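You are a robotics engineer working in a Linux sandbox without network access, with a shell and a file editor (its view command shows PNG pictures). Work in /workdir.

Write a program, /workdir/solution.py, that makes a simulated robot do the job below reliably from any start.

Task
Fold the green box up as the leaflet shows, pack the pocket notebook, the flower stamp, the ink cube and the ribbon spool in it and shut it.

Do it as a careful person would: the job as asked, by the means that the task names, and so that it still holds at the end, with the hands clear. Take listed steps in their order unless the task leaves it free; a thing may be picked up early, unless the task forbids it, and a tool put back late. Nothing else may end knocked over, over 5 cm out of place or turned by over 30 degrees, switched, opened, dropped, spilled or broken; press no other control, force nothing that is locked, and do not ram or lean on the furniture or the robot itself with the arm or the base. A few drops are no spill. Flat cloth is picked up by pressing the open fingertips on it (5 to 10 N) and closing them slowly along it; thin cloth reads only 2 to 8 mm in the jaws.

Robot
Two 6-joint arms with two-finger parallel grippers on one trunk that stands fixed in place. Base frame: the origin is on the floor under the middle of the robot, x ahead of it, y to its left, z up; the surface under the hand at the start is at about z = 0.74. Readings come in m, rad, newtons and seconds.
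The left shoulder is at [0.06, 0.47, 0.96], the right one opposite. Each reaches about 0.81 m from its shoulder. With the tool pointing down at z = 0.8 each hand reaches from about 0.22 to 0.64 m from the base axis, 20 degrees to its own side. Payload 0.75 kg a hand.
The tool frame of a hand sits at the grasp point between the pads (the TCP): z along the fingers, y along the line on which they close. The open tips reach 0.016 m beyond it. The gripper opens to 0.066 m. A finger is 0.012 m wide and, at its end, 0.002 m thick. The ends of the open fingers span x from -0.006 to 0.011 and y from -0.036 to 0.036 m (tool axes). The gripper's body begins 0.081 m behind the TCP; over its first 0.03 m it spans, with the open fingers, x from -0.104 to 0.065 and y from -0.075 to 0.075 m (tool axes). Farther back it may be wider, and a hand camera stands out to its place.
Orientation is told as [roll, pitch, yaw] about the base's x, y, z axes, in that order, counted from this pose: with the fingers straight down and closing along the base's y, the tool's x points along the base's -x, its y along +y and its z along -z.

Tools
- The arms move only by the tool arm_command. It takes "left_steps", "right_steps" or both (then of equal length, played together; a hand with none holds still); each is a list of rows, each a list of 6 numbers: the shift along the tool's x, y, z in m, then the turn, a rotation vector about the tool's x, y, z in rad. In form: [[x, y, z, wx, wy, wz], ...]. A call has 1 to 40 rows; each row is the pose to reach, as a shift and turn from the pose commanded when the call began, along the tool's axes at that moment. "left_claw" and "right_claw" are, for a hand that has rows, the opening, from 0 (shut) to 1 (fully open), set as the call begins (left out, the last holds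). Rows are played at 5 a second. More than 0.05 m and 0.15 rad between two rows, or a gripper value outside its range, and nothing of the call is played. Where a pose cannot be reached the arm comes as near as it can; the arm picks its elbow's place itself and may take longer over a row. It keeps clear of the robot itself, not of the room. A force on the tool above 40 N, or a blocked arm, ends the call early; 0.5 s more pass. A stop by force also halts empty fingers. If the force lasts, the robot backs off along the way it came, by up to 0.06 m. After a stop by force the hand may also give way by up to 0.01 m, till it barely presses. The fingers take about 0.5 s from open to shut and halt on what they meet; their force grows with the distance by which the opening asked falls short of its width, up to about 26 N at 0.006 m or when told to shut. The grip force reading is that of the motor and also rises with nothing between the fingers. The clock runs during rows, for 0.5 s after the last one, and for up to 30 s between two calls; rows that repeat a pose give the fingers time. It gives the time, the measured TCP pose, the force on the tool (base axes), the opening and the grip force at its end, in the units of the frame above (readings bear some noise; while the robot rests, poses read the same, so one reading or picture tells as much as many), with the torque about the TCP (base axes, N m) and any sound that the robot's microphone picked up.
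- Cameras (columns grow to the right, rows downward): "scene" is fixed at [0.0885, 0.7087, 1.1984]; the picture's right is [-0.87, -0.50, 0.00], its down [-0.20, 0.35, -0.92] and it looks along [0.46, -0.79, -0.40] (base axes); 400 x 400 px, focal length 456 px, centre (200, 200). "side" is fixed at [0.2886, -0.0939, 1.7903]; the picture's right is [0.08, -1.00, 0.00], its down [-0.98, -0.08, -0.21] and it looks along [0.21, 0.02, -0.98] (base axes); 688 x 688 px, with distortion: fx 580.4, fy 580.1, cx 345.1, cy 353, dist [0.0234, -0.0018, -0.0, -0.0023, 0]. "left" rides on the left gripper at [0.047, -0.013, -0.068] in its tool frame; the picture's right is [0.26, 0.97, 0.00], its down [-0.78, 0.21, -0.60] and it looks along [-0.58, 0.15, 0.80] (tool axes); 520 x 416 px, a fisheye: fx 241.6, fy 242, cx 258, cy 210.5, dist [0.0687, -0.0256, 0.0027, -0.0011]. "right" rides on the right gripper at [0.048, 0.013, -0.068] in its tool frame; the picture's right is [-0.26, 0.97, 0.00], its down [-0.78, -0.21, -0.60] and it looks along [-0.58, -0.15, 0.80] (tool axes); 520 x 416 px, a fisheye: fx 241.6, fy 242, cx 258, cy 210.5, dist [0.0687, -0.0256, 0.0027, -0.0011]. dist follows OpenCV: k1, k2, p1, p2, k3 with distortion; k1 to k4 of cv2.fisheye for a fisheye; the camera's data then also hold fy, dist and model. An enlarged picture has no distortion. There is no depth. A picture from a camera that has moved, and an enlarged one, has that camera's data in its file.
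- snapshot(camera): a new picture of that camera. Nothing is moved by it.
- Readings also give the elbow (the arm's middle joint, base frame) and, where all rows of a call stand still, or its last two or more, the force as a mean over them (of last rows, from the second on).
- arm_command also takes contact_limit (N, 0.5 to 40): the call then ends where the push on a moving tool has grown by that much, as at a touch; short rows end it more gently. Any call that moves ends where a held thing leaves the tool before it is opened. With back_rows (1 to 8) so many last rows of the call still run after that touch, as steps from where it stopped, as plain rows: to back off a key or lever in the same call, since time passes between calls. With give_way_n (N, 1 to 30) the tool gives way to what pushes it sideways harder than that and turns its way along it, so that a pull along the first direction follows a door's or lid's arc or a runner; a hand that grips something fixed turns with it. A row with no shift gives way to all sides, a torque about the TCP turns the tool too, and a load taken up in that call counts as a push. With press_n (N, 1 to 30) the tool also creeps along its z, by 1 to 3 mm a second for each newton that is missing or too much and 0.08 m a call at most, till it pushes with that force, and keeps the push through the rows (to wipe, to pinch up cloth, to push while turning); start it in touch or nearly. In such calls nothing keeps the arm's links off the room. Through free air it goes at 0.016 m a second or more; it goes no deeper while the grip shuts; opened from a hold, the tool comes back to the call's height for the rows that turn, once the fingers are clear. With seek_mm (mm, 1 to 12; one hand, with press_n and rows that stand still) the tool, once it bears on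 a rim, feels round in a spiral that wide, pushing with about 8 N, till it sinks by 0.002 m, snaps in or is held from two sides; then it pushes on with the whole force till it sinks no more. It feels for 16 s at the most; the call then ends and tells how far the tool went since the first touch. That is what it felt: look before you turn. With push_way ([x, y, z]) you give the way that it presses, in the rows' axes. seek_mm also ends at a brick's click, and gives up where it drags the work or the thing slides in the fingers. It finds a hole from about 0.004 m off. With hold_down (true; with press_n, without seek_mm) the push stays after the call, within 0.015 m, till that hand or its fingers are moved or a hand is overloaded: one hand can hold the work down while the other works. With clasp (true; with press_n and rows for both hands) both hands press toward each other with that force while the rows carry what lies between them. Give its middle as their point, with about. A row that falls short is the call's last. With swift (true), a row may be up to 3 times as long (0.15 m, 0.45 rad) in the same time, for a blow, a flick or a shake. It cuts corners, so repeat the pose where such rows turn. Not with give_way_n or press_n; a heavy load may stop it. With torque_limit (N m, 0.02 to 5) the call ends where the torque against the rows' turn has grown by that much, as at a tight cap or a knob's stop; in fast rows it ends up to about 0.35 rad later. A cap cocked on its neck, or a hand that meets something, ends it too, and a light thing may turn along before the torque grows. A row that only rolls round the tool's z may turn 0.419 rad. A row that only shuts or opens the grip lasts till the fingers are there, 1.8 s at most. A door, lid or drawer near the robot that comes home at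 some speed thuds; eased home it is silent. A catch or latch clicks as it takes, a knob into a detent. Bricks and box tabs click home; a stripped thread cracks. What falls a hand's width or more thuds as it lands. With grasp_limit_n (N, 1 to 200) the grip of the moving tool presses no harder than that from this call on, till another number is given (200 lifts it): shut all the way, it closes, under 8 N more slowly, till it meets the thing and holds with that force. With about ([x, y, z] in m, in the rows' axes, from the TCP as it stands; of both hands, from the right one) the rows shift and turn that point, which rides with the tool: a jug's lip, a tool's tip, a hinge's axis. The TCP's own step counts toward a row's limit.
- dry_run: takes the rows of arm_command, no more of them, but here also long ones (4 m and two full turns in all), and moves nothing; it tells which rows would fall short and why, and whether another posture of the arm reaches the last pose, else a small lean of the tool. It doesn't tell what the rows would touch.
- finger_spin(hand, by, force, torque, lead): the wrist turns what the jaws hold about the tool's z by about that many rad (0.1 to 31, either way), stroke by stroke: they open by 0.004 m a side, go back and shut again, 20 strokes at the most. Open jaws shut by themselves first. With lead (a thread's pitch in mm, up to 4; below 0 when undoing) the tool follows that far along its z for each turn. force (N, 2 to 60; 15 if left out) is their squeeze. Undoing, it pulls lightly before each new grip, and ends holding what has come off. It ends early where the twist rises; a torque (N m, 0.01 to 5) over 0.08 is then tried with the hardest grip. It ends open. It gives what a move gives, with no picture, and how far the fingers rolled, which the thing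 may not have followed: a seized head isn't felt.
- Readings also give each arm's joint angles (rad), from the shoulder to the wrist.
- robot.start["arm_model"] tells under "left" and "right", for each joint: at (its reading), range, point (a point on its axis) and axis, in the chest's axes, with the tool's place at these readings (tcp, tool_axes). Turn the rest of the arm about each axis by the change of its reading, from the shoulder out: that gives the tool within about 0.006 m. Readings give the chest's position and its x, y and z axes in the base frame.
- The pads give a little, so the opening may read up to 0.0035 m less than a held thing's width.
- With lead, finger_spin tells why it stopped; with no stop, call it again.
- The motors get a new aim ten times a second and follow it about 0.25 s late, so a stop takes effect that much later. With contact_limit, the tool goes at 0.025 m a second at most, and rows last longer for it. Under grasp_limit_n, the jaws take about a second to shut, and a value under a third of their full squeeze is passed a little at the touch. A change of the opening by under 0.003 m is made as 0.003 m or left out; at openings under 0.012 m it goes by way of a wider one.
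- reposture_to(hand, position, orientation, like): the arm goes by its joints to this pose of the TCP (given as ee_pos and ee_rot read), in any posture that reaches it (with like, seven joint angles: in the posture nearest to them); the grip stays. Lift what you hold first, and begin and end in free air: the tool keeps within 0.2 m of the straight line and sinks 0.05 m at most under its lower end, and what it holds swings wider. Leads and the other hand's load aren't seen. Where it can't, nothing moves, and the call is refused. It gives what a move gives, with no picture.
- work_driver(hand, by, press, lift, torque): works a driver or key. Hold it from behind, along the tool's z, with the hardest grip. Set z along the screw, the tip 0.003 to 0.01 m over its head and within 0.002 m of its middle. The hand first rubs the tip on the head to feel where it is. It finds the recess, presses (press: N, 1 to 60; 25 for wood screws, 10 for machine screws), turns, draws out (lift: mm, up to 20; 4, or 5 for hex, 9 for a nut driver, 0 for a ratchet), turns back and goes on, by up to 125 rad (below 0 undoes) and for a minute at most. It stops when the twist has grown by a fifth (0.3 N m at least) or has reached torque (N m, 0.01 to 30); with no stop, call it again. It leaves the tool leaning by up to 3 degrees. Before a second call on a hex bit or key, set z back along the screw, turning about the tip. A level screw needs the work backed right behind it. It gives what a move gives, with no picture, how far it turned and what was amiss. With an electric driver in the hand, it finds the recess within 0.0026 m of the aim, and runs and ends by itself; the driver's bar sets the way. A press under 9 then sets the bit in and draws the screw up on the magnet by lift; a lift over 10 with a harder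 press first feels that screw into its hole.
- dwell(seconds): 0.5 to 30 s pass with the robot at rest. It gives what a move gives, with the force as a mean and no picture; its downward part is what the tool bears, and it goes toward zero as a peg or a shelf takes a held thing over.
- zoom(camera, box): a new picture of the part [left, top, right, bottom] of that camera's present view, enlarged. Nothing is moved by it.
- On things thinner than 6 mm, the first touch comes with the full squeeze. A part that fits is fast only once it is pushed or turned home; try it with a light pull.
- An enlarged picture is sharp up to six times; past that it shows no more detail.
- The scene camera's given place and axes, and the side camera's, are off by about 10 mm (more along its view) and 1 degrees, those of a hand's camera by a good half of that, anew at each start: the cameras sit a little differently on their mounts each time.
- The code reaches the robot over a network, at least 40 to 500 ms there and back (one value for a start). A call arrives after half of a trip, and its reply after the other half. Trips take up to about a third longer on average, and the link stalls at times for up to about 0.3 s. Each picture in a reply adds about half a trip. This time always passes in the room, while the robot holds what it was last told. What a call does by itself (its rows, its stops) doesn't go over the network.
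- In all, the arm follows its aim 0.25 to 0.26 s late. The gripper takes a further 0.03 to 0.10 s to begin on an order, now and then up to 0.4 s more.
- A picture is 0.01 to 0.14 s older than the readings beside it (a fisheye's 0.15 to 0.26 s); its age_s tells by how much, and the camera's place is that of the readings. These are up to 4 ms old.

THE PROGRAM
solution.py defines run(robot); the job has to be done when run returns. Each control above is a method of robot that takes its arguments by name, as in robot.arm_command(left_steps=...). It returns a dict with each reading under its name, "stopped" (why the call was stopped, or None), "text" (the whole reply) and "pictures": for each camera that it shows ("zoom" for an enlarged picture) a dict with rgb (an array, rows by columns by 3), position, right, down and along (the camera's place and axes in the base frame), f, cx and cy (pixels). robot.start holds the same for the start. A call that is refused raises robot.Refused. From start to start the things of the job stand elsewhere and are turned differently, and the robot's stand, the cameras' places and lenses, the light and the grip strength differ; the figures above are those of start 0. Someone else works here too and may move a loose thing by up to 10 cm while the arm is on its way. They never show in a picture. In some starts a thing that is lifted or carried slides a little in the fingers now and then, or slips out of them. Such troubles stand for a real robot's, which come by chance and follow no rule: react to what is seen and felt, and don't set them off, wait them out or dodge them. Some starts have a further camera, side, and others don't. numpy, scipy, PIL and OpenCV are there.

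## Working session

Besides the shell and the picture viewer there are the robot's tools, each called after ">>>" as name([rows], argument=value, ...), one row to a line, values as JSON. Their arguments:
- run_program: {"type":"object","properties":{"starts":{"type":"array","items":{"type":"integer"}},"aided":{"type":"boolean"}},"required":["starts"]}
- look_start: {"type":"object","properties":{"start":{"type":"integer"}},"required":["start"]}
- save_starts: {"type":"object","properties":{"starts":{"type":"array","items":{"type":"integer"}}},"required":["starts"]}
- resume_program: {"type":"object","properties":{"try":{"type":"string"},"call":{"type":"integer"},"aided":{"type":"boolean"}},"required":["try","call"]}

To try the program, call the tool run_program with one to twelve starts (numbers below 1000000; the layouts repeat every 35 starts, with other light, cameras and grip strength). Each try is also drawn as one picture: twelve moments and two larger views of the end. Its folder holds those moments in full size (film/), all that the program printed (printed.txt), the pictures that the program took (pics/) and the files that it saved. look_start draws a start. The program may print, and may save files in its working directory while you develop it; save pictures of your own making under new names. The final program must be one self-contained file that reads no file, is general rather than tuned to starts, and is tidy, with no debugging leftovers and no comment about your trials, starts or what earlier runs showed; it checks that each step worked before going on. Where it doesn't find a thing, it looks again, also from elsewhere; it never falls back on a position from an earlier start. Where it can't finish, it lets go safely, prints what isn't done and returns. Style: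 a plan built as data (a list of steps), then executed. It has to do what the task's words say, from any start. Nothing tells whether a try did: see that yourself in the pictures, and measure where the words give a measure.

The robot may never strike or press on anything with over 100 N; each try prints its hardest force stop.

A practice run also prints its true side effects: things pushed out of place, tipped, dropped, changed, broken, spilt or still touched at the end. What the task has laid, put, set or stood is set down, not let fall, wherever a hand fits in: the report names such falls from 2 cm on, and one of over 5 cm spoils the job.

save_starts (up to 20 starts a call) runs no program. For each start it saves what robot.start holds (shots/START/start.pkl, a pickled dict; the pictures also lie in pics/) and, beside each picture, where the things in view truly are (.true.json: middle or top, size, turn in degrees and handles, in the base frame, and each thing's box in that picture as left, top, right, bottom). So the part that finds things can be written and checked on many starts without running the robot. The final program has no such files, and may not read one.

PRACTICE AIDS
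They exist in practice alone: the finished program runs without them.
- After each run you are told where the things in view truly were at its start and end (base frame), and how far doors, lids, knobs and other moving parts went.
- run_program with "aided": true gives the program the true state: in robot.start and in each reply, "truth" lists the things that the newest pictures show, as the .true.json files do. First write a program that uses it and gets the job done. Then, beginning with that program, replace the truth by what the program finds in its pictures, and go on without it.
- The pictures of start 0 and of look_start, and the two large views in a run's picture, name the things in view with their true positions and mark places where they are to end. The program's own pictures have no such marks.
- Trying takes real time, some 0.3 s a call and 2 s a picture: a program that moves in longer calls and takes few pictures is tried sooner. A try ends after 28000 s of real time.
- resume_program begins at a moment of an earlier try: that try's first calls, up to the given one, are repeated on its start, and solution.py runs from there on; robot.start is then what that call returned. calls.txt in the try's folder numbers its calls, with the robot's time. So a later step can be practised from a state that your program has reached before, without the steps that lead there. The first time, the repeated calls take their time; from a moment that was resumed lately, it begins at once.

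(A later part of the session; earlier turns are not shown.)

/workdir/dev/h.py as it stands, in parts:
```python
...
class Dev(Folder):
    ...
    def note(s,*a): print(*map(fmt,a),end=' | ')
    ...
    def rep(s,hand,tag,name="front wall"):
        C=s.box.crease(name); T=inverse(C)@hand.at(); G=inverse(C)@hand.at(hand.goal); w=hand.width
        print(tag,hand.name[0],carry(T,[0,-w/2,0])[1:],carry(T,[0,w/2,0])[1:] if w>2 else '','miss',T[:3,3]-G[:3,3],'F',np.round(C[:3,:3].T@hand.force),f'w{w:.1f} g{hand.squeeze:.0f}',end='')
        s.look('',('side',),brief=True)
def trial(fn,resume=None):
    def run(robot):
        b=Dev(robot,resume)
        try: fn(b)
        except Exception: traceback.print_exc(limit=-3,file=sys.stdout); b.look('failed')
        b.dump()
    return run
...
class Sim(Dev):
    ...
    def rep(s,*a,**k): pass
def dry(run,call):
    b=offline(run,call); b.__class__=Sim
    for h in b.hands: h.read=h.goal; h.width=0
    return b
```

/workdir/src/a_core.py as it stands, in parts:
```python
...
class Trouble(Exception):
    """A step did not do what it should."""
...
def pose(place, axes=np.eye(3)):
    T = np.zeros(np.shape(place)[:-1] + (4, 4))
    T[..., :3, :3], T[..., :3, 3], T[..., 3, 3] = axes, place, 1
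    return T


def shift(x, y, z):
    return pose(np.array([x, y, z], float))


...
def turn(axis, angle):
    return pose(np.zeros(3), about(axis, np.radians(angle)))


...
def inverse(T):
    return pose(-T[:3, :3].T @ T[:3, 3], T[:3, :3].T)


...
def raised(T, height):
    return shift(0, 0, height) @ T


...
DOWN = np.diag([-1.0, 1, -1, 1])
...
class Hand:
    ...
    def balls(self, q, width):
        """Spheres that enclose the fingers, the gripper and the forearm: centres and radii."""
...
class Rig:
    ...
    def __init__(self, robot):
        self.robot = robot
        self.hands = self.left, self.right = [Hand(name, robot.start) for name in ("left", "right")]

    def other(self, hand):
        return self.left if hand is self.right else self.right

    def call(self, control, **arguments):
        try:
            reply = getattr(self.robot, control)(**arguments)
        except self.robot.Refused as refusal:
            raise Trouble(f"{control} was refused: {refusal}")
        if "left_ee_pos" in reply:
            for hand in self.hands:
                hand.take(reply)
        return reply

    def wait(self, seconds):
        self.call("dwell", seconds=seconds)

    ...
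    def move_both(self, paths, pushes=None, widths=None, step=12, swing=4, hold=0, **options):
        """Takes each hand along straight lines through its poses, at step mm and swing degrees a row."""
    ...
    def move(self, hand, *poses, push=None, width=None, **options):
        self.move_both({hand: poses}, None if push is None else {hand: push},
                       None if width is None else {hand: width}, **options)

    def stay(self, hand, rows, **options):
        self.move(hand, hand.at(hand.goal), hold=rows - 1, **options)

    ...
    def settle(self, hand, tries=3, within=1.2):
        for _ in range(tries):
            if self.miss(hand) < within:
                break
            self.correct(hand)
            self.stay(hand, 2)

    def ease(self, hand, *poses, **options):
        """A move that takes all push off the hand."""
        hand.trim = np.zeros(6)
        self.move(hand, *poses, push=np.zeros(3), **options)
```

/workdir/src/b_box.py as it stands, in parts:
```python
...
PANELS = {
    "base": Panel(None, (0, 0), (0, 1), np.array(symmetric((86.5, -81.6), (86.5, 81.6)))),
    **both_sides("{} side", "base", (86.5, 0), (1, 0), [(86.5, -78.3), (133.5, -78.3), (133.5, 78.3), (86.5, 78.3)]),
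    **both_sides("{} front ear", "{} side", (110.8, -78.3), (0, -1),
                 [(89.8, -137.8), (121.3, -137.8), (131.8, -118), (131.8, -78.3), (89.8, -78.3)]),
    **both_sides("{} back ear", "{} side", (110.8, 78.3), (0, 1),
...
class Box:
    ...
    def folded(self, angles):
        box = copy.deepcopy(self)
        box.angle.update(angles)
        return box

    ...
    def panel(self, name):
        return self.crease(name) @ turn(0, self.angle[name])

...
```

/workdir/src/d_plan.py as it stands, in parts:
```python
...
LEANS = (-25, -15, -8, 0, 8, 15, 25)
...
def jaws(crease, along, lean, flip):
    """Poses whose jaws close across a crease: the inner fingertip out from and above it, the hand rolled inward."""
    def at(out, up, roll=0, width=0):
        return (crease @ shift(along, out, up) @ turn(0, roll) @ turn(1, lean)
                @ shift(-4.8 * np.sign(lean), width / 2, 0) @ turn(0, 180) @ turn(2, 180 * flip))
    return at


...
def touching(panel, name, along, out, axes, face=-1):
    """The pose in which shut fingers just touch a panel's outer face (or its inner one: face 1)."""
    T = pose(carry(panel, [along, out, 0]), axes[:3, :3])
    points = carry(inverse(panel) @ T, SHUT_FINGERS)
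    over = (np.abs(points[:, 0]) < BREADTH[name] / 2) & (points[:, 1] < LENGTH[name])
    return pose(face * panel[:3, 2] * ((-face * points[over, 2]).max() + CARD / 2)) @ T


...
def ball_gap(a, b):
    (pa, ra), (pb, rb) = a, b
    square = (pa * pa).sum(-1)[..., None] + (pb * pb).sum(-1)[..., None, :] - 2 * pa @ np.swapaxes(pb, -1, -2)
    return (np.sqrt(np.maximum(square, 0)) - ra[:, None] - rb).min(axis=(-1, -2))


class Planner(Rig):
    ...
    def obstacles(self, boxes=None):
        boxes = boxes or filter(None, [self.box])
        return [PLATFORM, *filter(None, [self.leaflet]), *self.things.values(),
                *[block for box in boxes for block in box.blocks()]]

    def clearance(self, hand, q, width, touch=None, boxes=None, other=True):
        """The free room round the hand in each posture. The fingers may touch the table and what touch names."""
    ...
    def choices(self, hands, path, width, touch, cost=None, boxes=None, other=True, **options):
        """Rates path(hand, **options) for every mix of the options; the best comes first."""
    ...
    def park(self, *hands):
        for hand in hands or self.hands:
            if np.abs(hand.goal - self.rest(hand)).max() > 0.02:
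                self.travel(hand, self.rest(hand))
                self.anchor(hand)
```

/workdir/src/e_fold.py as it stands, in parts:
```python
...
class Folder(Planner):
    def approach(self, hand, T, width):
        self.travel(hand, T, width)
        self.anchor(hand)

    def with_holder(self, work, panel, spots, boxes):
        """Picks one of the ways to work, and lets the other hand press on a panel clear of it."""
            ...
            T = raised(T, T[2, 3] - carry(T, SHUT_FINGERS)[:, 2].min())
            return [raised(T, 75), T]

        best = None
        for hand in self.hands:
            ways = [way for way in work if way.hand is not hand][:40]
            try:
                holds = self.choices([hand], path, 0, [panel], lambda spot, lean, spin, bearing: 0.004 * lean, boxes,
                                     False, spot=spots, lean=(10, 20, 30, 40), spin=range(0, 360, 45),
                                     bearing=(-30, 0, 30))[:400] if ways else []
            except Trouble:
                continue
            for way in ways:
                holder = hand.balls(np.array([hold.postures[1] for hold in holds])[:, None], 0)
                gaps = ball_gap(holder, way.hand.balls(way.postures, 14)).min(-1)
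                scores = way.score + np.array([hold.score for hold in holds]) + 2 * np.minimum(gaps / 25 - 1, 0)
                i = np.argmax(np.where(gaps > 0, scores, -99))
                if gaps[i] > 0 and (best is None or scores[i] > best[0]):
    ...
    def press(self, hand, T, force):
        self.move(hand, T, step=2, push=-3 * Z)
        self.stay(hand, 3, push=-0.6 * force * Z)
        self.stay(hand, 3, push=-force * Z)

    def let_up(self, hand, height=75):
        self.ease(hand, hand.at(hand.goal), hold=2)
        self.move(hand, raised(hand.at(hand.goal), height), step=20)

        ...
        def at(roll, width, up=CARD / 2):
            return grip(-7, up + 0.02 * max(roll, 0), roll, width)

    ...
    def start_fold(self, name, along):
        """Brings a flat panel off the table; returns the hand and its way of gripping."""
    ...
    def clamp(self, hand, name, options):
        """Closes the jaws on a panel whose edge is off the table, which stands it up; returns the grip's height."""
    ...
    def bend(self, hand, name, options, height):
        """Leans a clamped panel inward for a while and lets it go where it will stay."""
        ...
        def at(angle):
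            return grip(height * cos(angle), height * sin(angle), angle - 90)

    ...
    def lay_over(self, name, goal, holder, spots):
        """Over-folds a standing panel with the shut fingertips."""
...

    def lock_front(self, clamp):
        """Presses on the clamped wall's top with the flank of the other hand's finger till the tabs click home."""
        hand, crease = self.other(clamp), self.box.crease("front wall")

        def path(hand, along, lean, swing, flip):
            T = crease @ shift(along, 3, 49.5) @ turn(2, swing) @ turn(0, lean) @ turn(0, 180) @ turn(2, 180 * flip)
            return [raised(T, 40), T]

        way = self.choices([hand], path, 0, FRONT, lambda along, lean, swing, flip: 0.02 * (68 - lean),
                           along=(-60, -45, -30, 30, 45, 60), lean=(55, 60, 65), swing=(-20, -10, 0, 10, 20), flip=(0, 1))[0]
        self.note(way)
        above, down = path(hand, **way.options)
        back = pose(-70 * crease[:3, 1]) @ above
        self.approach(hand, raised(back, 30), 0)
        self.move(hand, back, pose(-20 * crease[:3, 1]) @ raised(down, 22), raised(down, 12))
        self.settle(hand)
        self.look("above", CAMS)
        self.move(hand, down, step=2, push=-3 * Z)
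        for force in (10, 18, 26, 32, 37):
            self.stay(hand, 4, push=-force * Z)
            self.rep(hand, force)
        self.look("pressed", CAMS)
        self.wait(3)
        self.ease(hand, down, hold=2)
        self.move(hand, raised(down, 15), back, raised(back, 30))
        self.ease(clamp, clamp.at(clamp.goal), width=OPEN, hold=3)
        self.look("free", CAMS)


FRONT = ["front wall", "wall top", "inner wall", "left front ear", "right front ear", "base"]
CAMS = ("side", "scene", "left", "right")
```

```bash
cd /workdir; sed -n '/def go/,$p' runs/061_start0/solution.py; python3 - <<'E'
import re
s=open('src/e_fold.py').read()
a=s.index('    def lock_front'); e=s.index('FRONT = [')
s=s[:a]+'''    def lock_front(self, clamp):
        """Presses on the clamped wall's top with the flank of the other hand's finger till the tabs click home."""
        self.stay(clamp, 3, width=12)
        self.stay(clamp, 6, width=0, grasp_limit_n=7)
        self.look("light")
        hand, crease = self.other(clamp), self.box.crease("front wall")

        def path(hand, along, lean, swing, flip):
            T = crease @ shift(along, 3, 49.5) @ turn(2, swing) @ turn(0, lean) @ turn(0, 180) @ turn(2, 180 * flip)
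            return [raised(T, 60), T]

        way = self.choices([hand], path, 0, FRONT, lambda along, lean, swing, flip: 0.02 * (68 - lean),
                           along=(-45, -35, -25, 25, 35, 45), lean=(60, 65), swing=(-10, 0, 10), flip=(0, 1))[0]
        self.note(way)
        above, down = path(hand, **way.options)
        self.approach(hand, above, 0)
        self.move(hand, raised(down, 12))
        self.settle(hand)
        self.move(hand, down, step=2, push=-3 * Z)
        self.clicks = 0
        for force in (10, 18, 25, 28, 31, 34):
            self.stay(hand, 4, push=-force * Z)
            self.rep(hand, force)
            if self.clicks >= 2:
                break
        self.wait(3)
        self.ease(hand, down, hold=2)
        self.ease(clamp, clamp.at(clamp.goal), width=24, hold=3, grasp_limit_n=200)
        self.let_up(clamp)
        self.move(hand, above)
        self.look("free")


'''+s[e:]
open('src/e_fold.py','w').write(s)
s=open('src/a_core.py').read()
s=s.replace('''        if "left_ee_pos" in reply:''','''        self.clicks += sum(row.count("click") for row in reply["text"].splitlines() if row.startswith("heard"))
        if "left_ee_pos" in reply:''').replace('''        self.robot = robot
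''','''        self.robot, self.clicks = robot, 0
''')
open('src/a_core.py','w').write(s)
E
cat > solution.py <<'E'
import sys
sys.path.insert(0,'/workdir/dev')
from h import *
def go(b):
    L,R=b.hands
    b.lock_front(R); b.park()
    for name,along,goal,spots in (("lid flap",(-30,0,30),100,[(x,y) for x in (-30,0,30) for y in (15,40,65)]),
        ("right lid wing",(0,15,30),95,[(x,y) for x in (-50,-25,0) for y in (15,45,75)]),
        ("left lid wing",(0,-15,-30),95,[(x,y) for x in (50,25,0) for y in (15,45,75)])):
        if name!="lid flap": along=[-a for a in along]
        hand,opt=b.start_fold(name,along); h=b.clamp(hand,name,opt); b.bend(hand,name,opt,h); b.look(name)
        b.lay_over(name,goal,"lid",spots)
    b.park(); b.look('done')
run=trial(go,(60,332))
if __name__=='__main__':
    b=dry(60,332)
    def look(name='',*a,**k):
        if name in PANELS and b.box.angle[name]<20: b.box.angle[name]=25
    b.look=look; b.pinch=lambda *a:None; go(b)
E
python3 solution.py
```

```text
def go(b):
    L,R=b.hands
    grip=jaws(b.box.crease("front wall"),-45,-15,0)
    b.move(R,grip(-10,12,0,12),width=12,step=3,hold=3,push=-6*Z); b.rep(R,'low')
    b.stay(R,6,width=0,grasp_limit_n=7); b.rep(R,'7N')
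    down=raised(L.at(L.goal),-12)
    b.move(L, down, step=2, push=-3 * Z)
    for force in (10, 18, 25,29):
        b.stay(L, 4, push=-force * Z); b.rep(L, force)
    b.wait(3); b.rep(R,'')
    b.stay(R,4,width=14,grasp_limit_n=200); b.rep(R,'open')
    b.look('',('left','right'))
    b.stay(R,6,width=0); b.rep(R,'shut')
    b.look('',('left','right'))
run=trial(go,(60,343))
l 0.21 {'along': 45, 'lean': 65, 'swing': 0, 'flip': 1} | start l 1.00 {'along': 0, 'lean': 0, 'flip': 0} | clamp 0 | pair l 1.00 {'along': 0, 'lean': 0, 'spin': 225} r 0.92 {'spot': (-30, 15), 'lean': 20, 'spin': 135, 'bearing': 0} 25.7 | lag 0.0 | lag 0.0 | lag 0.0 | lag 0.0 | start l 0.98 {'along': -15, 'lean': 0, 'flip': 1} | clamp 0 | pair l 0.96 {'along': -20, 'lean': 0, 'spin': 270} r 0.96 {'spot': (-50, 15), 'lean': 10, 'spin': 90, 'bearing': 0} 25.1 | lag 0.0 | lag 0.0 | lag 0.0 | lag 0.0 | start l 0.65 {'along': 0, 'lean': 0, 'flip': 1} | clamp 0 | pair l 0.34 {'along': 40, 'lean': 0, 'spin': 270} r 0.75 {'spot': (50, 15), 'lean': 30, 'spin': 180, 'bearing': 30} 39.2 | lag 0.0 | lag 0.0 | lag 0.0 | lag 0.0 | 
```

>>> resume_program(try="060_start0", call=332, aided=true)

```text
start 0: the program ran to its end; ended at 945 s after 205 calls; force stops 5, the hardest at 57 N; side effects: kit box flap is still touched; picture: runs/068_start0/film.png
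truly, at the start (base frame, m): green box middle [0.487, -0.109, 0.741], turned -1.0 degrees; pocket notebook middle [0.627, 0.297, 0.748], turned -35.0 degrees; green box inside top [0.487, -0.107, 0.743], turned -1.0 degrees; flower stamp middle [0.43, 0.277, 0.75], turned 10.0 degrees; ink cube middle [0.37, -0.438, 0.75], turned -88.0 degrees; ribbon spool middle [0.558, -0.429, 0.749], turned -169.0 degrees; green box left front ear middle [0.376, -0.215, 0.741], turned to -0.0 degrees (shut 90.0, open 0.0); green box left side middle [0.377, -0.108, 0.741], turned to 0.0 degrees (shut 90.0, open 0.0); green box front wall middle [0.486, -0.214, 0.741], turned to -0.0 degrees (shut 90.0, open 0.0); green box wall top middle [0.486, -0.241, 0.741], turned to -0.0 degrees (shut 90.0, open 0.0); green box inner wall middle [0.485, -0.268, 0.741], turned to 0.0 degrees (shut 90.0, open 0.0); green box left lid wing middle [0.39, 0.101, 0.741], turned to 0.0 degrees (shut 90.0, open 0.0); green box left back ear middle [0.379, -0.003, 0.741], turned to 0.0 degrees (shut 90.0, open 0.0); green box back wall middle [0.489, -0.004, 0.741], turned to -0.0 degrees (shut 90.0, open 0.0); green box right front ear middle [0.596, -0.218, 0.741], turned to -0.0 degrees (shut 90.0, open 0.0); green box lid middle [0.49, 0.096, 0.741], turned to 0.0 degrees (shut 90.0, open 0.0)
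truly, at the end (base frame, m): green box middle [0.189, 0.189, 0.649], turned -70.0 degrees; pocket notebook middle [0.627, 0.297, 0.748], turned -35.0 degrees; green box inside top [0.19, 0.19, 0.651], turned -70.0 degrees; flower stamp middle [0.441, 0.283, 0.75], turned 23.0 degrees; ink cube middle [0.37, -0.438, 0.75], turned -88.0 degrees; ribbon spool middle [0.558, -0.429, 0.749], turned -169.0 degrees; green box lid flap middle [0.393, 0.302, 0.817], turned to 76.1 degrees (shut 90.0, open 0.0); green box lid middle [0.34, 0.27, 0.761], turned to -3.9 degrees (shut 90.0, open 0.0); green box left lid wing middle [0.309, 0.363, 0.742], turned to 0.8 degrees (shut 90.0, open 0.0); green box right lid wing middle [0.36, 0.196, 0.796], turned to 89.5 degrees (shut 90.0, open 0.0); green box back wall middle [0.264, 0.231, 0.71], turned to -2.9 degrees (shut 90.0, open 0.0); green box left back ear middle [0.211, 0.276, 0.703], turned to 84.2 degrees (shut 90.0, open 0.0); green box right back ear middle [0.251, 0.164, 0.729], turned to 84.3 degrees (shut 90.0, open 0.0); green box left side middle [0.145, 0.268, 0.649], turned to 88.7 degrees (shut 90.0, open 0.0); green box right side middle [0.204, 0.108, 0.686], turned to 88.7 degrees (shut 90.0, open 0.0); green box inner wall middle [0.121, 0.158, 0.624], turned to 100.7 degrees (shut 90.0, open 0.0)
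truly, parts that move: green box left front ear turns from 90 (shut) to 0 (open) degrees: -0 at the start, -0 to 90.1 on the way, 89.6 at the end; green box left side turns from 90 (shut) to 0 (open) degrees: 0 at the start, 0 to 88.8 on the way, 88.7 at the end; green box front wall turns from 90 (shut) to 0 (open) degrees: -0 at the start, -0 to 90.6 on the way, 89.5 at the end; green box wall top turns from 90 (shut) to 0 (open) degrees: -0 at the start, -0 to 80.5 on the way, 79.1 at the end; green box inner wall turns from 90 (shut) to 0 (open) degrees: 0 at the start, 0 to 128.8 on the way, 100.7 at the end; green box left lid wing turns from 90 (shut) to 0 (open) degrees: 0 at the start, 0 to 1.7 on the way, 0.8 at the end; green box left back ear turns from 90 (shut) to 0 (open) degrees: 0 at the start, 0 to 84.4 on the way, 84.2 at the end; green box back wall turns from 90 (shut) to 0 (open) degrees: -0 at the start, -8.9 to 0.2 on the way, -2.9 at the end
 wing [383.5 -98.2] 2.5 tilt 0 rlw=64 lf=101 rbe=84 lbe=84 rs=89 ls=89 rfe=90
pair l 0.96 {'along': -20, 'lean': 0, 'spin': 45} r 0.92 {'spot': (-50, 15), 'lean': 20, 'spin': 90, 'bearing': -30} 28.9 | lag 8.3 | lag 5.3 | lag 6.0 | lag 4.4 | 
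 [478] held, miss 2.3 [388.  -95.2] 4.7 tilt 0 rlw=160 lbe=84 lf=101 rbe=84 ls=89 rs=89 lfe=90

 [486] right lid wing [387.9 -96. ] 4.7 tilt 0 lbe=84 rlw=96 rbe=84 lf=101 ls=89 rs=89 lfe=90
start l 0.14 {'along': 0, 'lean': 0, 'flip': 1} | squeeze -8.8 0.1 2.8 | 10 -9.0 0.1 4.3 | 22 -9.8 0.1 10.9 | 34 -10.8 0.1 17.1 | top -11.2 0.1 17.9 | 
  TEXT 503 ['stopped in row 2 (left hand): the force on the tool passed its limit at 43 N (the readings are from after the stop); the commanded pose is now the measured one']

 [508] left lid wing [157.7 104.5] -75.7 tilt 33 bw=-4 lid=-11 rlw=90 rbe=84 lbe=84 lf=92 rs=89 ls=89 iw=100

  TEXT 510 ['stopped in row 2 (left hand): the force on the tool passed its limit at 57 N (the readings are from after the stop); the commanded pose is now the measured one']

 [515] left lid wing [186.6 220.8] -97.8 tilt 54 lid=-3 lf=79 rlw=90 bw=-3 lbe=84 rbe=84 ls=89 rs=89 iw=101

  TEXT 516 ['stopped in row 11 (left hand): the force on the tool passed its limit at 50 N (the readings are from after the stop); the commanded pose is now the measured one']

 [521] left lid wing [171.5 202.1] -86.7 tilt 40 lf=80 lid=-4 rlw=90 bw=-3 lbe=84 rbe=84 ls=89 rs=89 iw=101

  TEXT 523 ['stopped in row 2 (left hand): the force on the tool passed its limit at 43 N (the readings are from after the stop); the commanded pose is now the measured one']

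 [528] left lid wing [173.9 179. ] -71.3 tilt 36 lf=79 lid=-4 rlw=90 bw=-3 lbe=84 rbe=84 ls=89 rs=89 iw=101

  TEXT 530 ['stopped in row 2 (left hand): the force on the tool passed its limit at 50 N (the readings are from after the stop); the commanded pose is now the measured one']

 [535] left lid wing [175.8 185.4] -63.7 tilt 39 lf=76 lid=-4 rlw=90 bw=-3 lbe=84 rbe=84 ls=89 rs=89 iw=101
Traceback (most recent call last):
  File "/workdir/dev/h.py", line 64, in run
    try: fn(b)
         ~~^^^
  File "solution.py", line 11, in go
    hand,opt=b.start_fold(name,along); h=b.clamp(hand,name,opt); b.bend(hand,name,opt,h); b.look(name)
             ~~~~~~~~~~~~^^^^^^^^^^^^
  File "e_fold.py", line 99, in start_fold
h.Trouble: the left lid wing does not come off the table

 [537] failed [175.7 185.4] -63.7 tilt 39 lf=76 lid=-4 rlw=90 bw=-3 lbe=84 rbe=84 ls=89 rs=89 iw=101
```

```bash
cd /workdir; head -32 runs/068_start0/printed.txt
```

```text
 [336] light [384.8 -97.9] -0.7 tilt 0 rfe=90 iw=122 wt=50 fw=90 rs=88 lfe=90 rbe=85 lbe=84 ls=88
l 0.21 {'along': 35, 'lean': 65, 'swing': 10, 'flip': 1} | 10 l [ 2.9 52.9]  miss [-2.2 -0.1  3.4] F [ 2. -4. 12.] w0.0 g20 [346] [384.8 -99.2] bw=-1 iw=120 wt=58
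18 l [ 1.7 52.3]  miss [-2.3  0.4  2.8] F [ 1. -2. 21.] w0.0 g20 [348] [384.8 -99.3] iw=117 wt=63

  TEXT 349 ['heard: click, click']
25 l [ 1.1 49.9]  miss [-3.  -0.1  0.4] F [ 4. -6. 31.] w0.0 g20 [350] [384.8 -99.4] fw=90 iw=100 wt=80

 [358] free [384.6 -98.9] 0.2 tilt 0 wt=79 lfe=90 rfe=90 iw=100 fw=90 ls=89 rs=89 lbe=84 rbe=85
start l 1.00 {'along': 0, 'lean': 0, 'flip': 0} | squeeze 6.2 8.6 21.4 | 10 5.4 9.9 23.1 | 22 4.4 9.8 22.2 | 34 1.0 7.9 21.4 | top -3.4 9.4 16.6 | 
 [378] lid flap [384.7 -98.8] 0.4 tilt 0 lf=23 lbe=84 rbe=85 ls=89 rs=89 iw=100
clamp 2.0 | 
 [386] lid flap [387.8 -98.5] 0.8 tilt 0 lf=65 lbe=84 rbe=84 ls=89 rs=89 iw=100
pair l 1.00 {'along': 0, 'lean': 0, 'spin': 225} r 0.92 {'spot': (-30, 15), 'lean': 20, 'spin': 135, 'bearing': 0} 25.7 | lag 6.7 | lag 2.7 | lag 5.6 | lag 6.9 | 
 [409] held, miss 2.8 [387.8 -98.6] 0.8 tilt 0 lf=170 lbe=84 rbe=84 ls=89 rs=89 iw=100

 [417] lid flap [387.3 -99.5] 0.9 tilt 0 lf=101 lbe=84 rbe=84 ls=89 rs=89 wt=79
start l 0.98 {'along': -15, 'lean': 0, 'flip': 1} | squeeze 6.8 9.9 25.1 | 10 6.2 8.1 17.2 | 22 5.2 8.4 19.2 | 34 -11.0 0.1 16.1 | top -11.4 0.0 13.4 | 
 [435] right lid wing [386.4 -98.9] 1.8 tilt 0 rlw=15 lf=101 rbe=84 lbe=84 rs=89 ls=89 rfe=90
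squeeze 5.0 10.1 24.4 | 10 4.0 8.5 17.0 | 22 2.6 9.6 18.0 | 34 -4.0 9.3 15.2 | top -4.4 8.8 14.1 | 
 [449] right lid wing [383.  -98.2] 2.8 tilt 0 rlw=31 lf=101 rbe=84 lbe=84 rs=89 ls=89 rfe=90
clamp 2.0 | 
 [457] right lid wing [383.5 -98.2] 2.5 tilt 0 rlw=64 lf=101 rbe=84 lbe=84 rs=89 ls=89 rfe=90
pair l 0.96 {'along': -20, 'lean': 0, 'spin': 45} r 0.92 {'spot': (-50, 15), 'lean': 20, 'spin': 90, 'bearing': -30} 28.9 | lag 8.3 | lag 5.3 | lag 6.0 | lag 4.4 | 
 [478] held, miss 2.3 [388.  -95.2] 4.7 tilt 0 rlw=160 lbe=84 lf=101 rbe=84 ls=89 rs=89 lfe=90

 [486] right lid wing [387.9 -96. ] 4.7 tilt 0 lbe=84 rlw=96 rbe=84 lf=101 ls=89 rs=89 lfe=90
start l 0.14 {'along': 0, 'lean': 0, 'flip': 1} | squeeze -8.8 0.1 2.8 | 10 -9.0 0.1 4.3 | 22 -9.8 0.1 10.9 | 34 -10.8 0.1 17.1 | top -11.2 0.1 17.9 | 
  TEXT 503 ['stopped in row 2 (left hand): the force on the tool passed its limit at 43 N (the readings are from after the stop); the commanded pose is now the measured one']

 [508] left lid wing [157.7 104.5] -75.7 tilt 33 bw=-4 lid=-11 rlw=90 rbe=84 lbe=84 lf=92 rs=89 ls=89 iw=100
```

View /workdir/runs/068_start0/film.png

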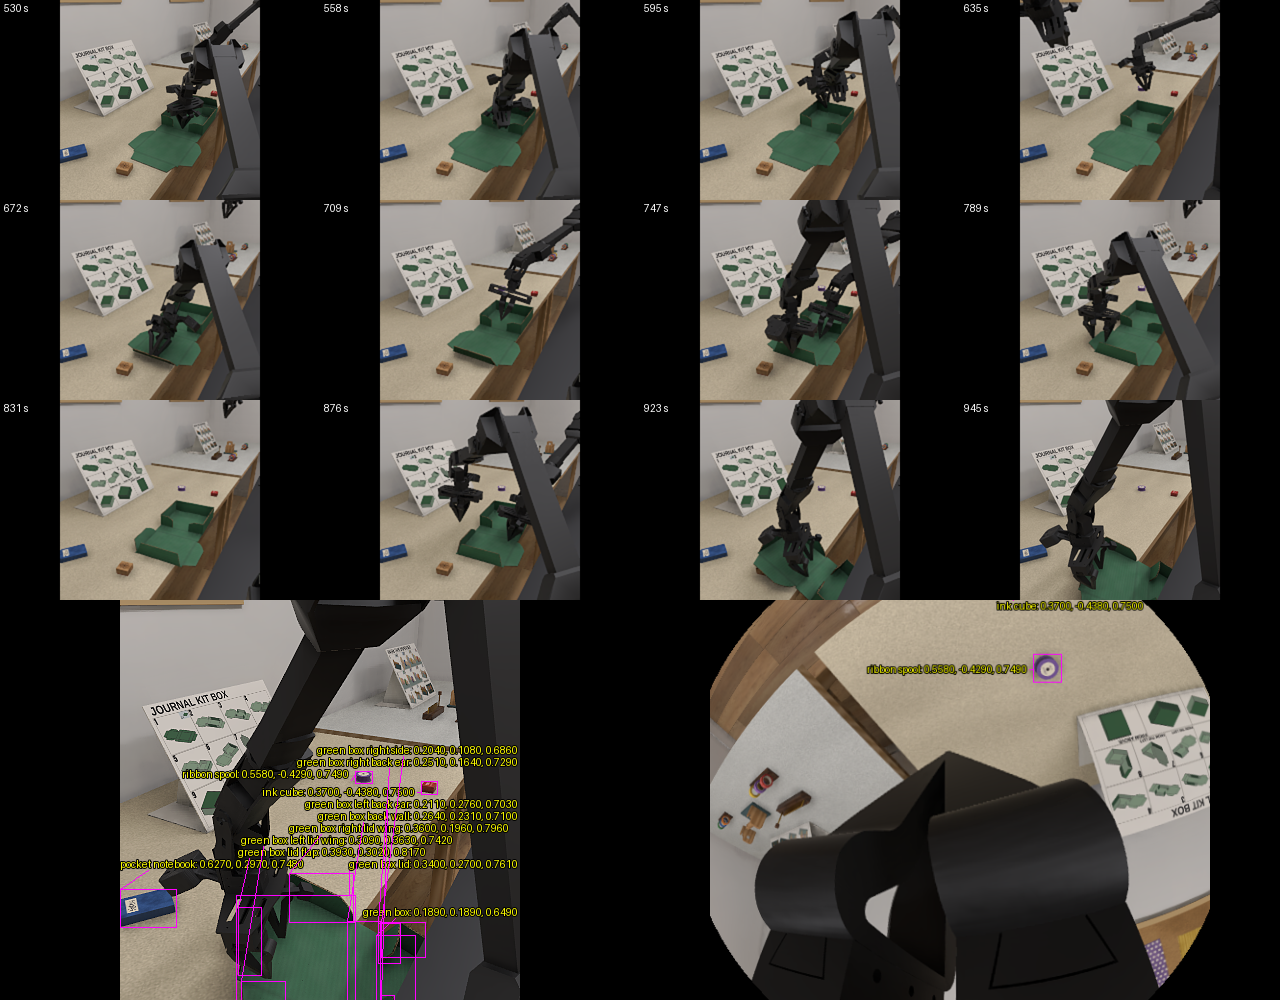

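```bash
cd /workdir; python3 - <<'E'
s=open('src/e_fold.py').read()
s=s.replace('''        for force in (10, 18, 25, 28, 31, 34):
            self.stay(hand, 4, push=-force * Z)
            self.rep(hand, force)
            if self.clicks >= 2:
                break
''','''        for force in (10, 18, 25, 29, 31, 33):
            self.stay(hand, 4, push=-force * Z)
            self.rep(hand, force)
            if self.clicks >= 2 and force > 26:
                break
''')
s=s.replace('''FRONT = [''','''    def carry_box(self, place, name):
        """Takes the box by a standing wall and slides it to place."""
        crease, motion = self.box.crease(name), place @ inverse(self.box.place)

        def path(hand, along, lean, flip):
            grip = jaws(crease, along, lean, flip)
            T = grip(-3 if name == "front wall" else 0, 20)
            return [raised(T, 65), T, motion @ T, raised(motion @ T, 65)]

        way = self.choices(self.hands, path, 36, list(PANELS), lambda along, lean, flip: 0.012 * abs(lean) + 0.004 * abs(along),
                           boxes=[], other=False, along=(-30, 0, 30), lean=LEANS, flip=(0, 1))[0]
        self.note("carry", way)
        hand = way.hand
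        above, here, there, away = path(hand, **way.options)
        self.park(self.other(hand))
        self.approach(hand, above, 36)
        self.move(hand, here)
        self.settle(hand)
        self.stay(hand, 5, width=0, grasp_limit_n=200)
        self.move(hand, there)
        self.settle(hand)
        self.stay(hand, 3, width=36)
        self.box.place = place
        self.move(hand, away, step=15)
        self.look("carried")


FRONT = [''').replace('''        self.look("free")


    def carry_box''','''        self.look("free")

    def carry_box''')
open('src/e_fold.py','w').write(s)
s=open('src/d_plan.py').read()
s=s.replace("boxes = boxes or filter(None, [self.box])","boxes = filter(None, [self.box]) if boxes is None else boxes")
open('src/d_plan.py','w').write(s)
E
cat > solution.py <<'E'
import sys
sys.path.insert(0,'/workdir/dev')
from h import *
def go(b):
    L,R=b.hands
    b.carry_box(shift(445,-100,741.4),"front wall")
    for name,along,goal,spots in (("left lid wing",(0,15,30),95,[(x,y) for x in (50,25,0) for y in (15,45,75)]),):
        hand,opt=b.start_fold(name,along); h=b.clamp(hand,name,opt); b.bend(hand,name,opt,h); b.look(name)
        b.lay_over(name,goal,"lid",spots)
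    b.park(); b.look('done')
run=trial(go,(68,486))
if __name__=='__main__':
    b=dry(68,486)
    def look(name='',*a,**k):
        if name in PANELS and b.box.angle[name]<20: b.box.angle[name]=25
    b.look=look; b.pinch=lambda *a:None; go(b)
E
python3 solution.py
```

```text
carry r 1.00 {'along': 0, 'lean': 0, 'flip': 0} | start l 0.80 {'along': 15, 'lean': 8, 'flip': 1} | clamp 0 | pair l 0.92 {'along': 40, 'lean': 0, 'spin': 225} r 0.77 {'spot': (0, 15), 'lean': 30, 'spin': 180, 'bearing': 30} 38.5 | lag 0.0 | lag 0.0 | lag 0.0 | lag 0.0 | 
```

>>> resume_program(try="068_start0", call=486, aided=true)

```text
start 0: the program ran to its end; ended at 1014 s after 75 calls; force stops 0; side effects: none; picture: runs/069_start0/film.png
truly, at the start (base frame, m): green box middle [0.487, -0.109, 0.741], turned -1.0 degrees; pocket notebook middle [0.627, 0.297, 0.748], turned -35.0 degrees; green box inside top [0.487, -0.107, 0.743], turned -1.0 degrees; flower stamp middle [0.43, 0.277, 0.75], turned 10.0 degrees; ink cube middle [0.37, -0.438, 0.75], turned -88.0 degrees; ribbon spool middle [0.558, -0.429, 0.749], turned -169.0 degrees; green box left front ear middle [0.376, -0.215, 0.741], turned to -0.0 degrees (shut 90.0, open 0.0); green box left side middle [0.377, -0.108, 0.741], turned to 0.0 degrees (shut 90.0, open 0.0); green box front wall middle [0.486, -0.214, 0.741], turned to -0.0 degrees (shut 90.0, open 0.0); green box wall top middle [0.486, -0.241, 0.741], turned to -0.0 degrees (shut 90.0, open 0.0); green box inner wall middle [0.485, -0.268, 0.741], turned to 0.0 degrees (shut 90.0, open 0.0); green box left lid wing middle [0.39, 0.101, 0.741], turned to 0.0 degrees (shut 90.0, open 0.0); green box left back ear middle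 [0.379, -0.003, 0.741], turned to 0.0 degrees (shut 90.0, open 0.0); green box back wall middle [0.489, -0.004, 0.741], turned to -0.0 degrees (shut 90.0, open 0.0); green box right front ear middle [0.596, -0.218, 0.741], turned to -0.0 degrees (shut 90.0, open 0.0); green box lid middle [0.49, 0.096, 0.741], turned to 0.0 degrees (shut 90.0, open 0.0)
truly, at the end (base frame, m): green box middle [0.446, -0.098, 0.741], turned 1.0 degrees; pocket notebook middle [0.627, 0.297, 0.748], turned -35.0 degrees; green box inside top [0.446, -0.096, 0.743], turned 1.0 degrees; flower stamp middle [0.43, 0.277, 0.75], turned 10.0 degrees; ink cube middle [0.37, -0.438, 0.75], turned -88.0 degrees; ribbon spool middle [0.558, -0.429, 0.749], turned -169.0 degrees
truly, parts that move: green box left front ear turns from 90 (shut) to 0 (open) degrees: -0 at the start, -0 to 89.6 on the way, 89.6 at the end; green box left side turns from 90 (shut) to 0 (open) degrees: 0 at the start, 0 to 88.8 on the way, 88.7 at the end; green box front wall turns from 90 (shut) to 0 (open) degrees: -0 at the start, -0 to 90.6 on the way, 89.6 at the end; green box wall top turns from 90 (shut) to 0 (open) degrees: -0 at the start, -0 to 80.5 on the way, 76.6 at the end; green box inner wall turns from 90 (shut) to 0 (open) degrees: 0 at the start, 0 to 121.8 on the way, 102.3 at the end; green box left lid wing turns from 90 (shut) to 0 (open) degrees: 0 at the start, 0 to 160.6 on the way, 93.7 at the end; green box left back ear turns from 90 (shut) to 0 (open) degrees: 0 at the start, 0 to 84.4 on the way, 84.2 at the end; green box back wall turns from 90 (shut) to 0 (open) degrees: -0 at the start, -1.1 to 0.1 on the way, -0 at the end
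carry r 1.00 {'along': 0, 'lean': 0, 'flip': 0} | 
 [499] carried [ 445.6 -100.6] 0.3 tilt 0 wt=77 iw=102 fw=90 rfe=90 lfe=90 rs=89 ls=89 rbe=84 lbe=84
start l 0.80 {'along': 15, 'lean': 8, 'flip': 1} | squeeze 6.4 10.2 23.4 | 10 5.8 8.2 20.7 | 22 4.8 8.2 21.7 | 34 -1.2 8.6 19.8 | top -3.6 9.2 16.7 | 
 [516] left lid wing [446.4 -98.6] 1.1 tilt 0 llw=22 lid=2 lf=101 lbe=84 rlw=96 rbe=84 ls=89 rs=89 lfe=90 iw=102
clamp 2.0 | 
 [524] left lid wing [446.7 -97.8] 1.2 tilt 0 llw=65 lf=101 lbe=84 rlw=96 rbe=84 ls=89 rs=89 lfe=90 wt=77
pair l 0.92 {'along': 40, 'lean': 0, 'spin': 225} r 0.76 {'spot': (0, 15), 'lean': 30, 'spin': 180, 'bearing': 30} 38.3 | lag 5.6 | lag 1.3 | lag 3.9 | lag 3.4 | 
 [547] held, miss 1.7 [446.7 -97.8] 1.2 tilt 0 llw=159 lf=101 lbe=84 rbe=84 rlw=96 ls=89 rs=89 iw=102

 [555] left lid wing [446.5 -98.3] 1.1 tilt 0 llw=94 lbe=84 rbe=84 lf=101 rlw=96 ls=89 rs=89 wt=77

 [561] done [446.5 -98.3] 1.1 tilt 0
```

```bash
cd /workdir; python3 - <<'E'
s=open('src/e_fold.py').read()
s=s.replace('''FRONT = [''','''    def hold_front(self, boxes):
        """The ways in which a hand can hold the locked front wall."""
        def path(hand, along, lean, flip):
            T = jaws(self.box.crease("front wall"), along, lean, flip)(-3, 26)
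            return [raised(T, 60), T]

        return self.choices(self.hands, path, 30, FRONT, lambda along, lean, flip: 0.01 * abs(lean) + 0.004 * abs(along),
                            boxes, False, along=(-30, 0, 30), lean=LEANS, flip=(0, 1))

    def lid_pusher(self, states, holds):
        """Picks a hold on the front wall and a way to push the lid through the states, pairs of box and reach."""
        def path(hand, along, lean, swing, spin):
            axes = self.box.place @ turn(2, swing) @ turn(0, -lean) @ DOWN @ turn(2, spin)
            return [touching(box.panel("lid"), "lid", along, out, axes) for box, out in states]

        best = None
        for hold in holds[:6]:
            hand = self.other(hold.hand)
            try:
                ways = self.choices([hand], path, 0, [], lambda along, lean, swing, spin: 0.005 * abs(swing) + 0.004 * abs(along), [],
                                    False, along=(-25, 0, 25), lean=(30, 40, 50), swing=(-45, -30, -15, 0, 15, 30, 45),
                                    spin=range(0, 360, 45))
            except Trouble:
                continue
            for way in ways[:60]:
                room = min(self.clearance(hand, q, 0, ["lid", "lid flap"], [box], False) for q, (box, _) in zip(way.postures, states))
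                gap = ball_gap(hand.balls(way.postures, 0), hold.hand.balls(hold.postures[1], 10)).min()
                score = hold.score + way.score + min(room / 15, 1) + min(gap / 25, 1)
                if min(room, gap) > 0 and (best is None or score > best[0]):
                    best = score, hold, way, path(hand, **way.options), room, gap
        if best is None:
            raise Trouble("the two hands do not fit together at the lid")
        self.note("lid", *best[1:3], *best[4:])
        return best[1], best[2].hand, best[3]

    def take_hold(self, hold):
        hand = hold.hand
        self.park(self.other(hand))
        self.approach(hand, hold.postures[0], 30)
        self.move(hand, hand.at(hold.postures[1]))
        self.settle(hand)
        self.stay(hand, 5, width=0, grasp_limit_n=200)

    def raise_back(self):
        """Lifts the box by its front wall to get under the lid, then pushes the back wall and the lid up."""
        lifted = self.box.folded({"back wall": -3})
        lifted.place = raised(lifted.place, 50)
        folds = [(12, 3), (20, 6), (30, 10), (45, 15), (60, 15), (75, 15), (90, 15), (90, 28), (90, 40)]
        states = [(lifted, 133)] + [(self.box.folded({"back wall": wall, "lid": lid}), 130) for wall, lid in folds]
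        hold, hand, (under, *sweep) = self.lid_pusher(states, self.hold_front([self.box, states[-1][0]]))
        holder, behind = hold.hand, pose(45 * self.box.place[:3, 1])
        self.take_hold(hold)
        down = holder.at(holder.goal)
        self.move(holder, raised(down, 60))
        self.look("lifted")
        self.approach(hand, raised(behind @ under, 90), 0)
        self.move(hand, behind @ under, under)
        self.move_both({holder: [down], hand: [sweep[0]]}, {holder: -5 * Z}, step=6)
        for T in sweep[1:]:
            self.move(hand, T)
            self.look("", brief=True)
        self.wait(10)
        self.move(hand, *sweep[-2:2:-1], behind @ sweep[3])
        self.ease(holder, down, width=30, hold=2)
        self.let_up(holder, 60)
        self.look("back up")

    def shut_lid(self):
        wall, lid = self.box.angle["back wall"], self.box.angle["lid"]
        folds = [(wall - 12, lid), (wall, lid), ((wall + 90) / 2, lid + 5), (90, lid + 10), (90, 38), (90, 50), (90, 62), (90, 74), (90, 82), (90, 90)]
        states = [(self.box.folded({"back wall": wall, "lid": lid}), 125) for wall, lid in folds]
        hold, hand, sweep = self.lid_pusher(states, self.hold_front([self.box, states[4][0]]))
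        holder = hold.hand
        self.take_hold(hold)
        self.stay(holder, 2, push=-5 * Z)
        self.approach(hand, sweep[0], 0)
        self.move(hand, *sweep[1:5])
        self.look("half")
        down = holder.at(holder.goal)
        self.ease(holder, down, width=30, hold=2)
        self.move(holder, raised(down, 35), pose(-90 * self.box.place[:3, 1]) @ raised(down, 50))
        self.park(holder)
        for T in sweep[5:]:
            self.move(hand, T, step=6)
            self.look("", brief=True)
        self.press(hand, sweep[-1], 12)
        self.look("pressed")
        self.wait(10)
        self.let_up(hand)
        self.wait(5)
        self.look("shut")


FRONT = [''').replace('''        self.look("carried")


''','''        self.look("carried")

''')
open('src/e_fold.py','w').write(s)
E
cat > solution.py <<'E'
import sys
sys.path.insert(0,'/workdir/dev')
from h import *
def go(b):
    b.raise_back(); b.park()
    if isinstance(b,Sim): b.box.angle.update({'back wall':54,'lid':24})
    b.shut_lid(); b.park(); b.look('done')
run=trial(go,(69,561))
if __name__=='__main__':
    b=dry(69,561); go(b)
E
time python3 solution.py
```

```text
Traceback (most recent call last):
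  File "/workdir/solution.py", line 10, in <module>
    b=dry(69,561); go(b)
                   ~~^^^
  File "/workdir/solution.py", line 5, in go
    b.raise_back(); b.park()
    ~~~~~~~~~~~~^^
  File "e_fold.py", line 384, in raise_back
  File "e_fold.py", line 341, in hold_front
  File "d_plan.py", line 96, in choices
h.Trouble: no posture reaches the work

real	0m1.028s
user	0m0.861s
sys	0m0.150s
```

```bash
cd /workdir; python3 - <<'E'
s=open('src/e_fold.py').read()
a=s.index('    def hold_front'); e=s.index('FRONT = [')
s=s[:a]+'''    def lid_ways(self, states, hands):
        """The ways to push the lid through the states, pairs of a box and how far out the fingers touch."""
        def path(hand, along, lean, swing, spin):
            axes = self.box.place @ turn(2, swing) @ turn(0, -lean) @ DOWN @ turn(2, spin)
            return [touching(box.panel("lid"), "lid", along, out, axes) for box, out in states]

        ways = self.choices(hands, path, 0, [], lambda along, lean, swing, spin: 0.005 * abs(swing) + 0.004 * abs(along),
                            [], False, along=(-25, 0, 25), lean=(30, 40, 50), swing=range(-45, 46, 15),
                            spin=range(0, 360, 45))[:150]
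        rooms = [min(self.clearance(way.hand, q, 0, ["lid", "lid flap"], [box], False)
                     for q, (box, _) in zip(way.postures, states)) for way in ways]
        return sorted([way._replace(score=way.score + min(room / 15 - 1, 0)) for way, room in zip(ways, rooms) if room > 0],
                      key=lambda way: -way.score)

    def raise_back(self):
        """Lifts the box by its front wall to get under the lid, then pushes the back wall and the lid up."""
        def grip(hand, along, lean, flip):
            T = jaws(self.box.crease("front wall"), along, lean, flip)(-3, 26)
            return [raised(T, 60), T]

        lifted = self.box.folded({"back wall": -3})
        lifted.place = raised(lifted.place, 50)
        folds = [(12, 3), (20, 6), (30, 10), (45, 15), (60, 15), (75, 15), (90, 15)]
        states = [(lifted, 133)] + [(self.box.folded({"back wall": wall, "lid": lid}), 130) for wall, lid in folds]
        hold = self.choices(self.hands, grip, 30, FRONT, lambda along, lean, flip: 0.01 * abs(lean) + 0.004 * abs(along),
                            None, False, along=(-30, 0, 30), lean=LEANS, flip=(0, 1))[0]
        holder, hand = hold.hand, self.other(hold.hand)
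        way = self.lid_ways(states, [hand])[0]
        self.note(hold, way)
        under, *sweep = hand.at(way.postures)
        above, down = holder.at(hold.postures)
        behind = pose(45 * self.box.place[:3, 1])
        self.park(hand)
        self.approach(holder, above, 30)
        self.move(holder, down)
        self.settle(holder)
        self.stay(holder, 5, width=0, grasp_limit_n=200)
        self.move(holder, above)
        self.look("lifted")
        self.approach(hand, raised(behind @ under, 90), 0)
        self.move(hand, behind @ under, under)
        self.move_both({holder: [down], hand: [sweep[0]]}, {holder: -5 * Z}, step=6)
        for T in sweep[1:]:
            self.move(hand, T)
            self.look("", brief=True)
        self.wait(10)
        self.move(hand, *sweep[-2:2:-1], behind @ sweep[3])
        self.ease(holder, down, width=30, hold=2)
        self.let_up(holder, 60)
        self.look("back up")

    def shut_lid(self):
        wall, lid = self.box.angle["back wall"], self.box.angle["lid"]
        folds = [(wall - 12, lid), (wall, lid), ((wall + 90) / 2, lid + 5), (90, lid + 10), (90, 42), (90, 52), (90, 62), (90, 74), (90, 82), (90, 90)]
        states = [(self.box.folded({"back wall": wall, "lid": lid}), 125) for wall, lid in folds]
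        ways = self.lid_ways(states, self.hands)
        way = self.with_holder([way._replace(postures=way.postures[:5]) for way in ways], "base",
                               [(x, y) for x in (-20, 0, 20) for y in (-45, -35)], [self.box, states[4][0]])
        hand, holder = way.hand, self.other(way.hand)
        sweep = hand.at(next(w for w in ways if w.hand is hand and w.options == way.options).postures)
        self.approach(hand, sweep[0], 0)
        self.move(hand, *sweep[1:5])
        self.look("half")
        self.ease(holder, holder.at(holder.goal), hold=2)
        self.move(holder, holder.at(holder.goal) @ shift(0, 0, -110), step=15)
        self.park(holder)
        for T in sweep[5:]:
            self.move(hand, T, step=6)
            self.look("", brief=True)
        self.press(hand, sweep[-1], 12)
        self.look("pressed")
        self.wait(10)
        self.let_up(hand)
        self.wait(5)
        self.look("shut")


'''+s[e:]
s=s.replace("lean=(10, 20, 30, 40), spin=range(0, 360, 45),\n                                     bearing=(-30, 0, 30))","lean=(10, 20, 30, 40), spin=range(0, 360, 45),\n                                     bearing=(-30, 0, 30))")
open('src/e_fold.py','w').write(s)
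E
sed -i "s/'back wall':54,'lid':24/'back wall':54,'lid':10/" solution.py
time python3 solution.py
```

```text
r 1.00 {'along': 0, 'lean': 0, 'flip': 0} l 0.02 {'along': 0, 'lean': 30, 'swing': 0, 'spin': 90} | Traceback (most recent call last):
  File "/workdir/solution.py", line 10, in <module>
    b=dry(69,561); go(b)
                   ~~^^^
  File "/workdir/solution.py", line 7, in go
    b.shut_lid(); b.park(); b.look('done')
    ~~~~~~~~~~^^
  File "e_fold.py", line 391, in shut_lid
  File "e_fold.py", line 38, in with_holder
    return s.call('zoom',camera=name,box=[int(u-w),int(v-w),int(u+w),int(v+w)])
        ^^^^^^^^^^^^^^^^^^^^^^^^^^^^^^^^^^^^^^^^^^^^^^^^^^^^^^^^^^^^^
h.Trouble: the two hands do not fit together at the box

real	0m8.376s
user	0m8.485s
sys	0m0.096s
```

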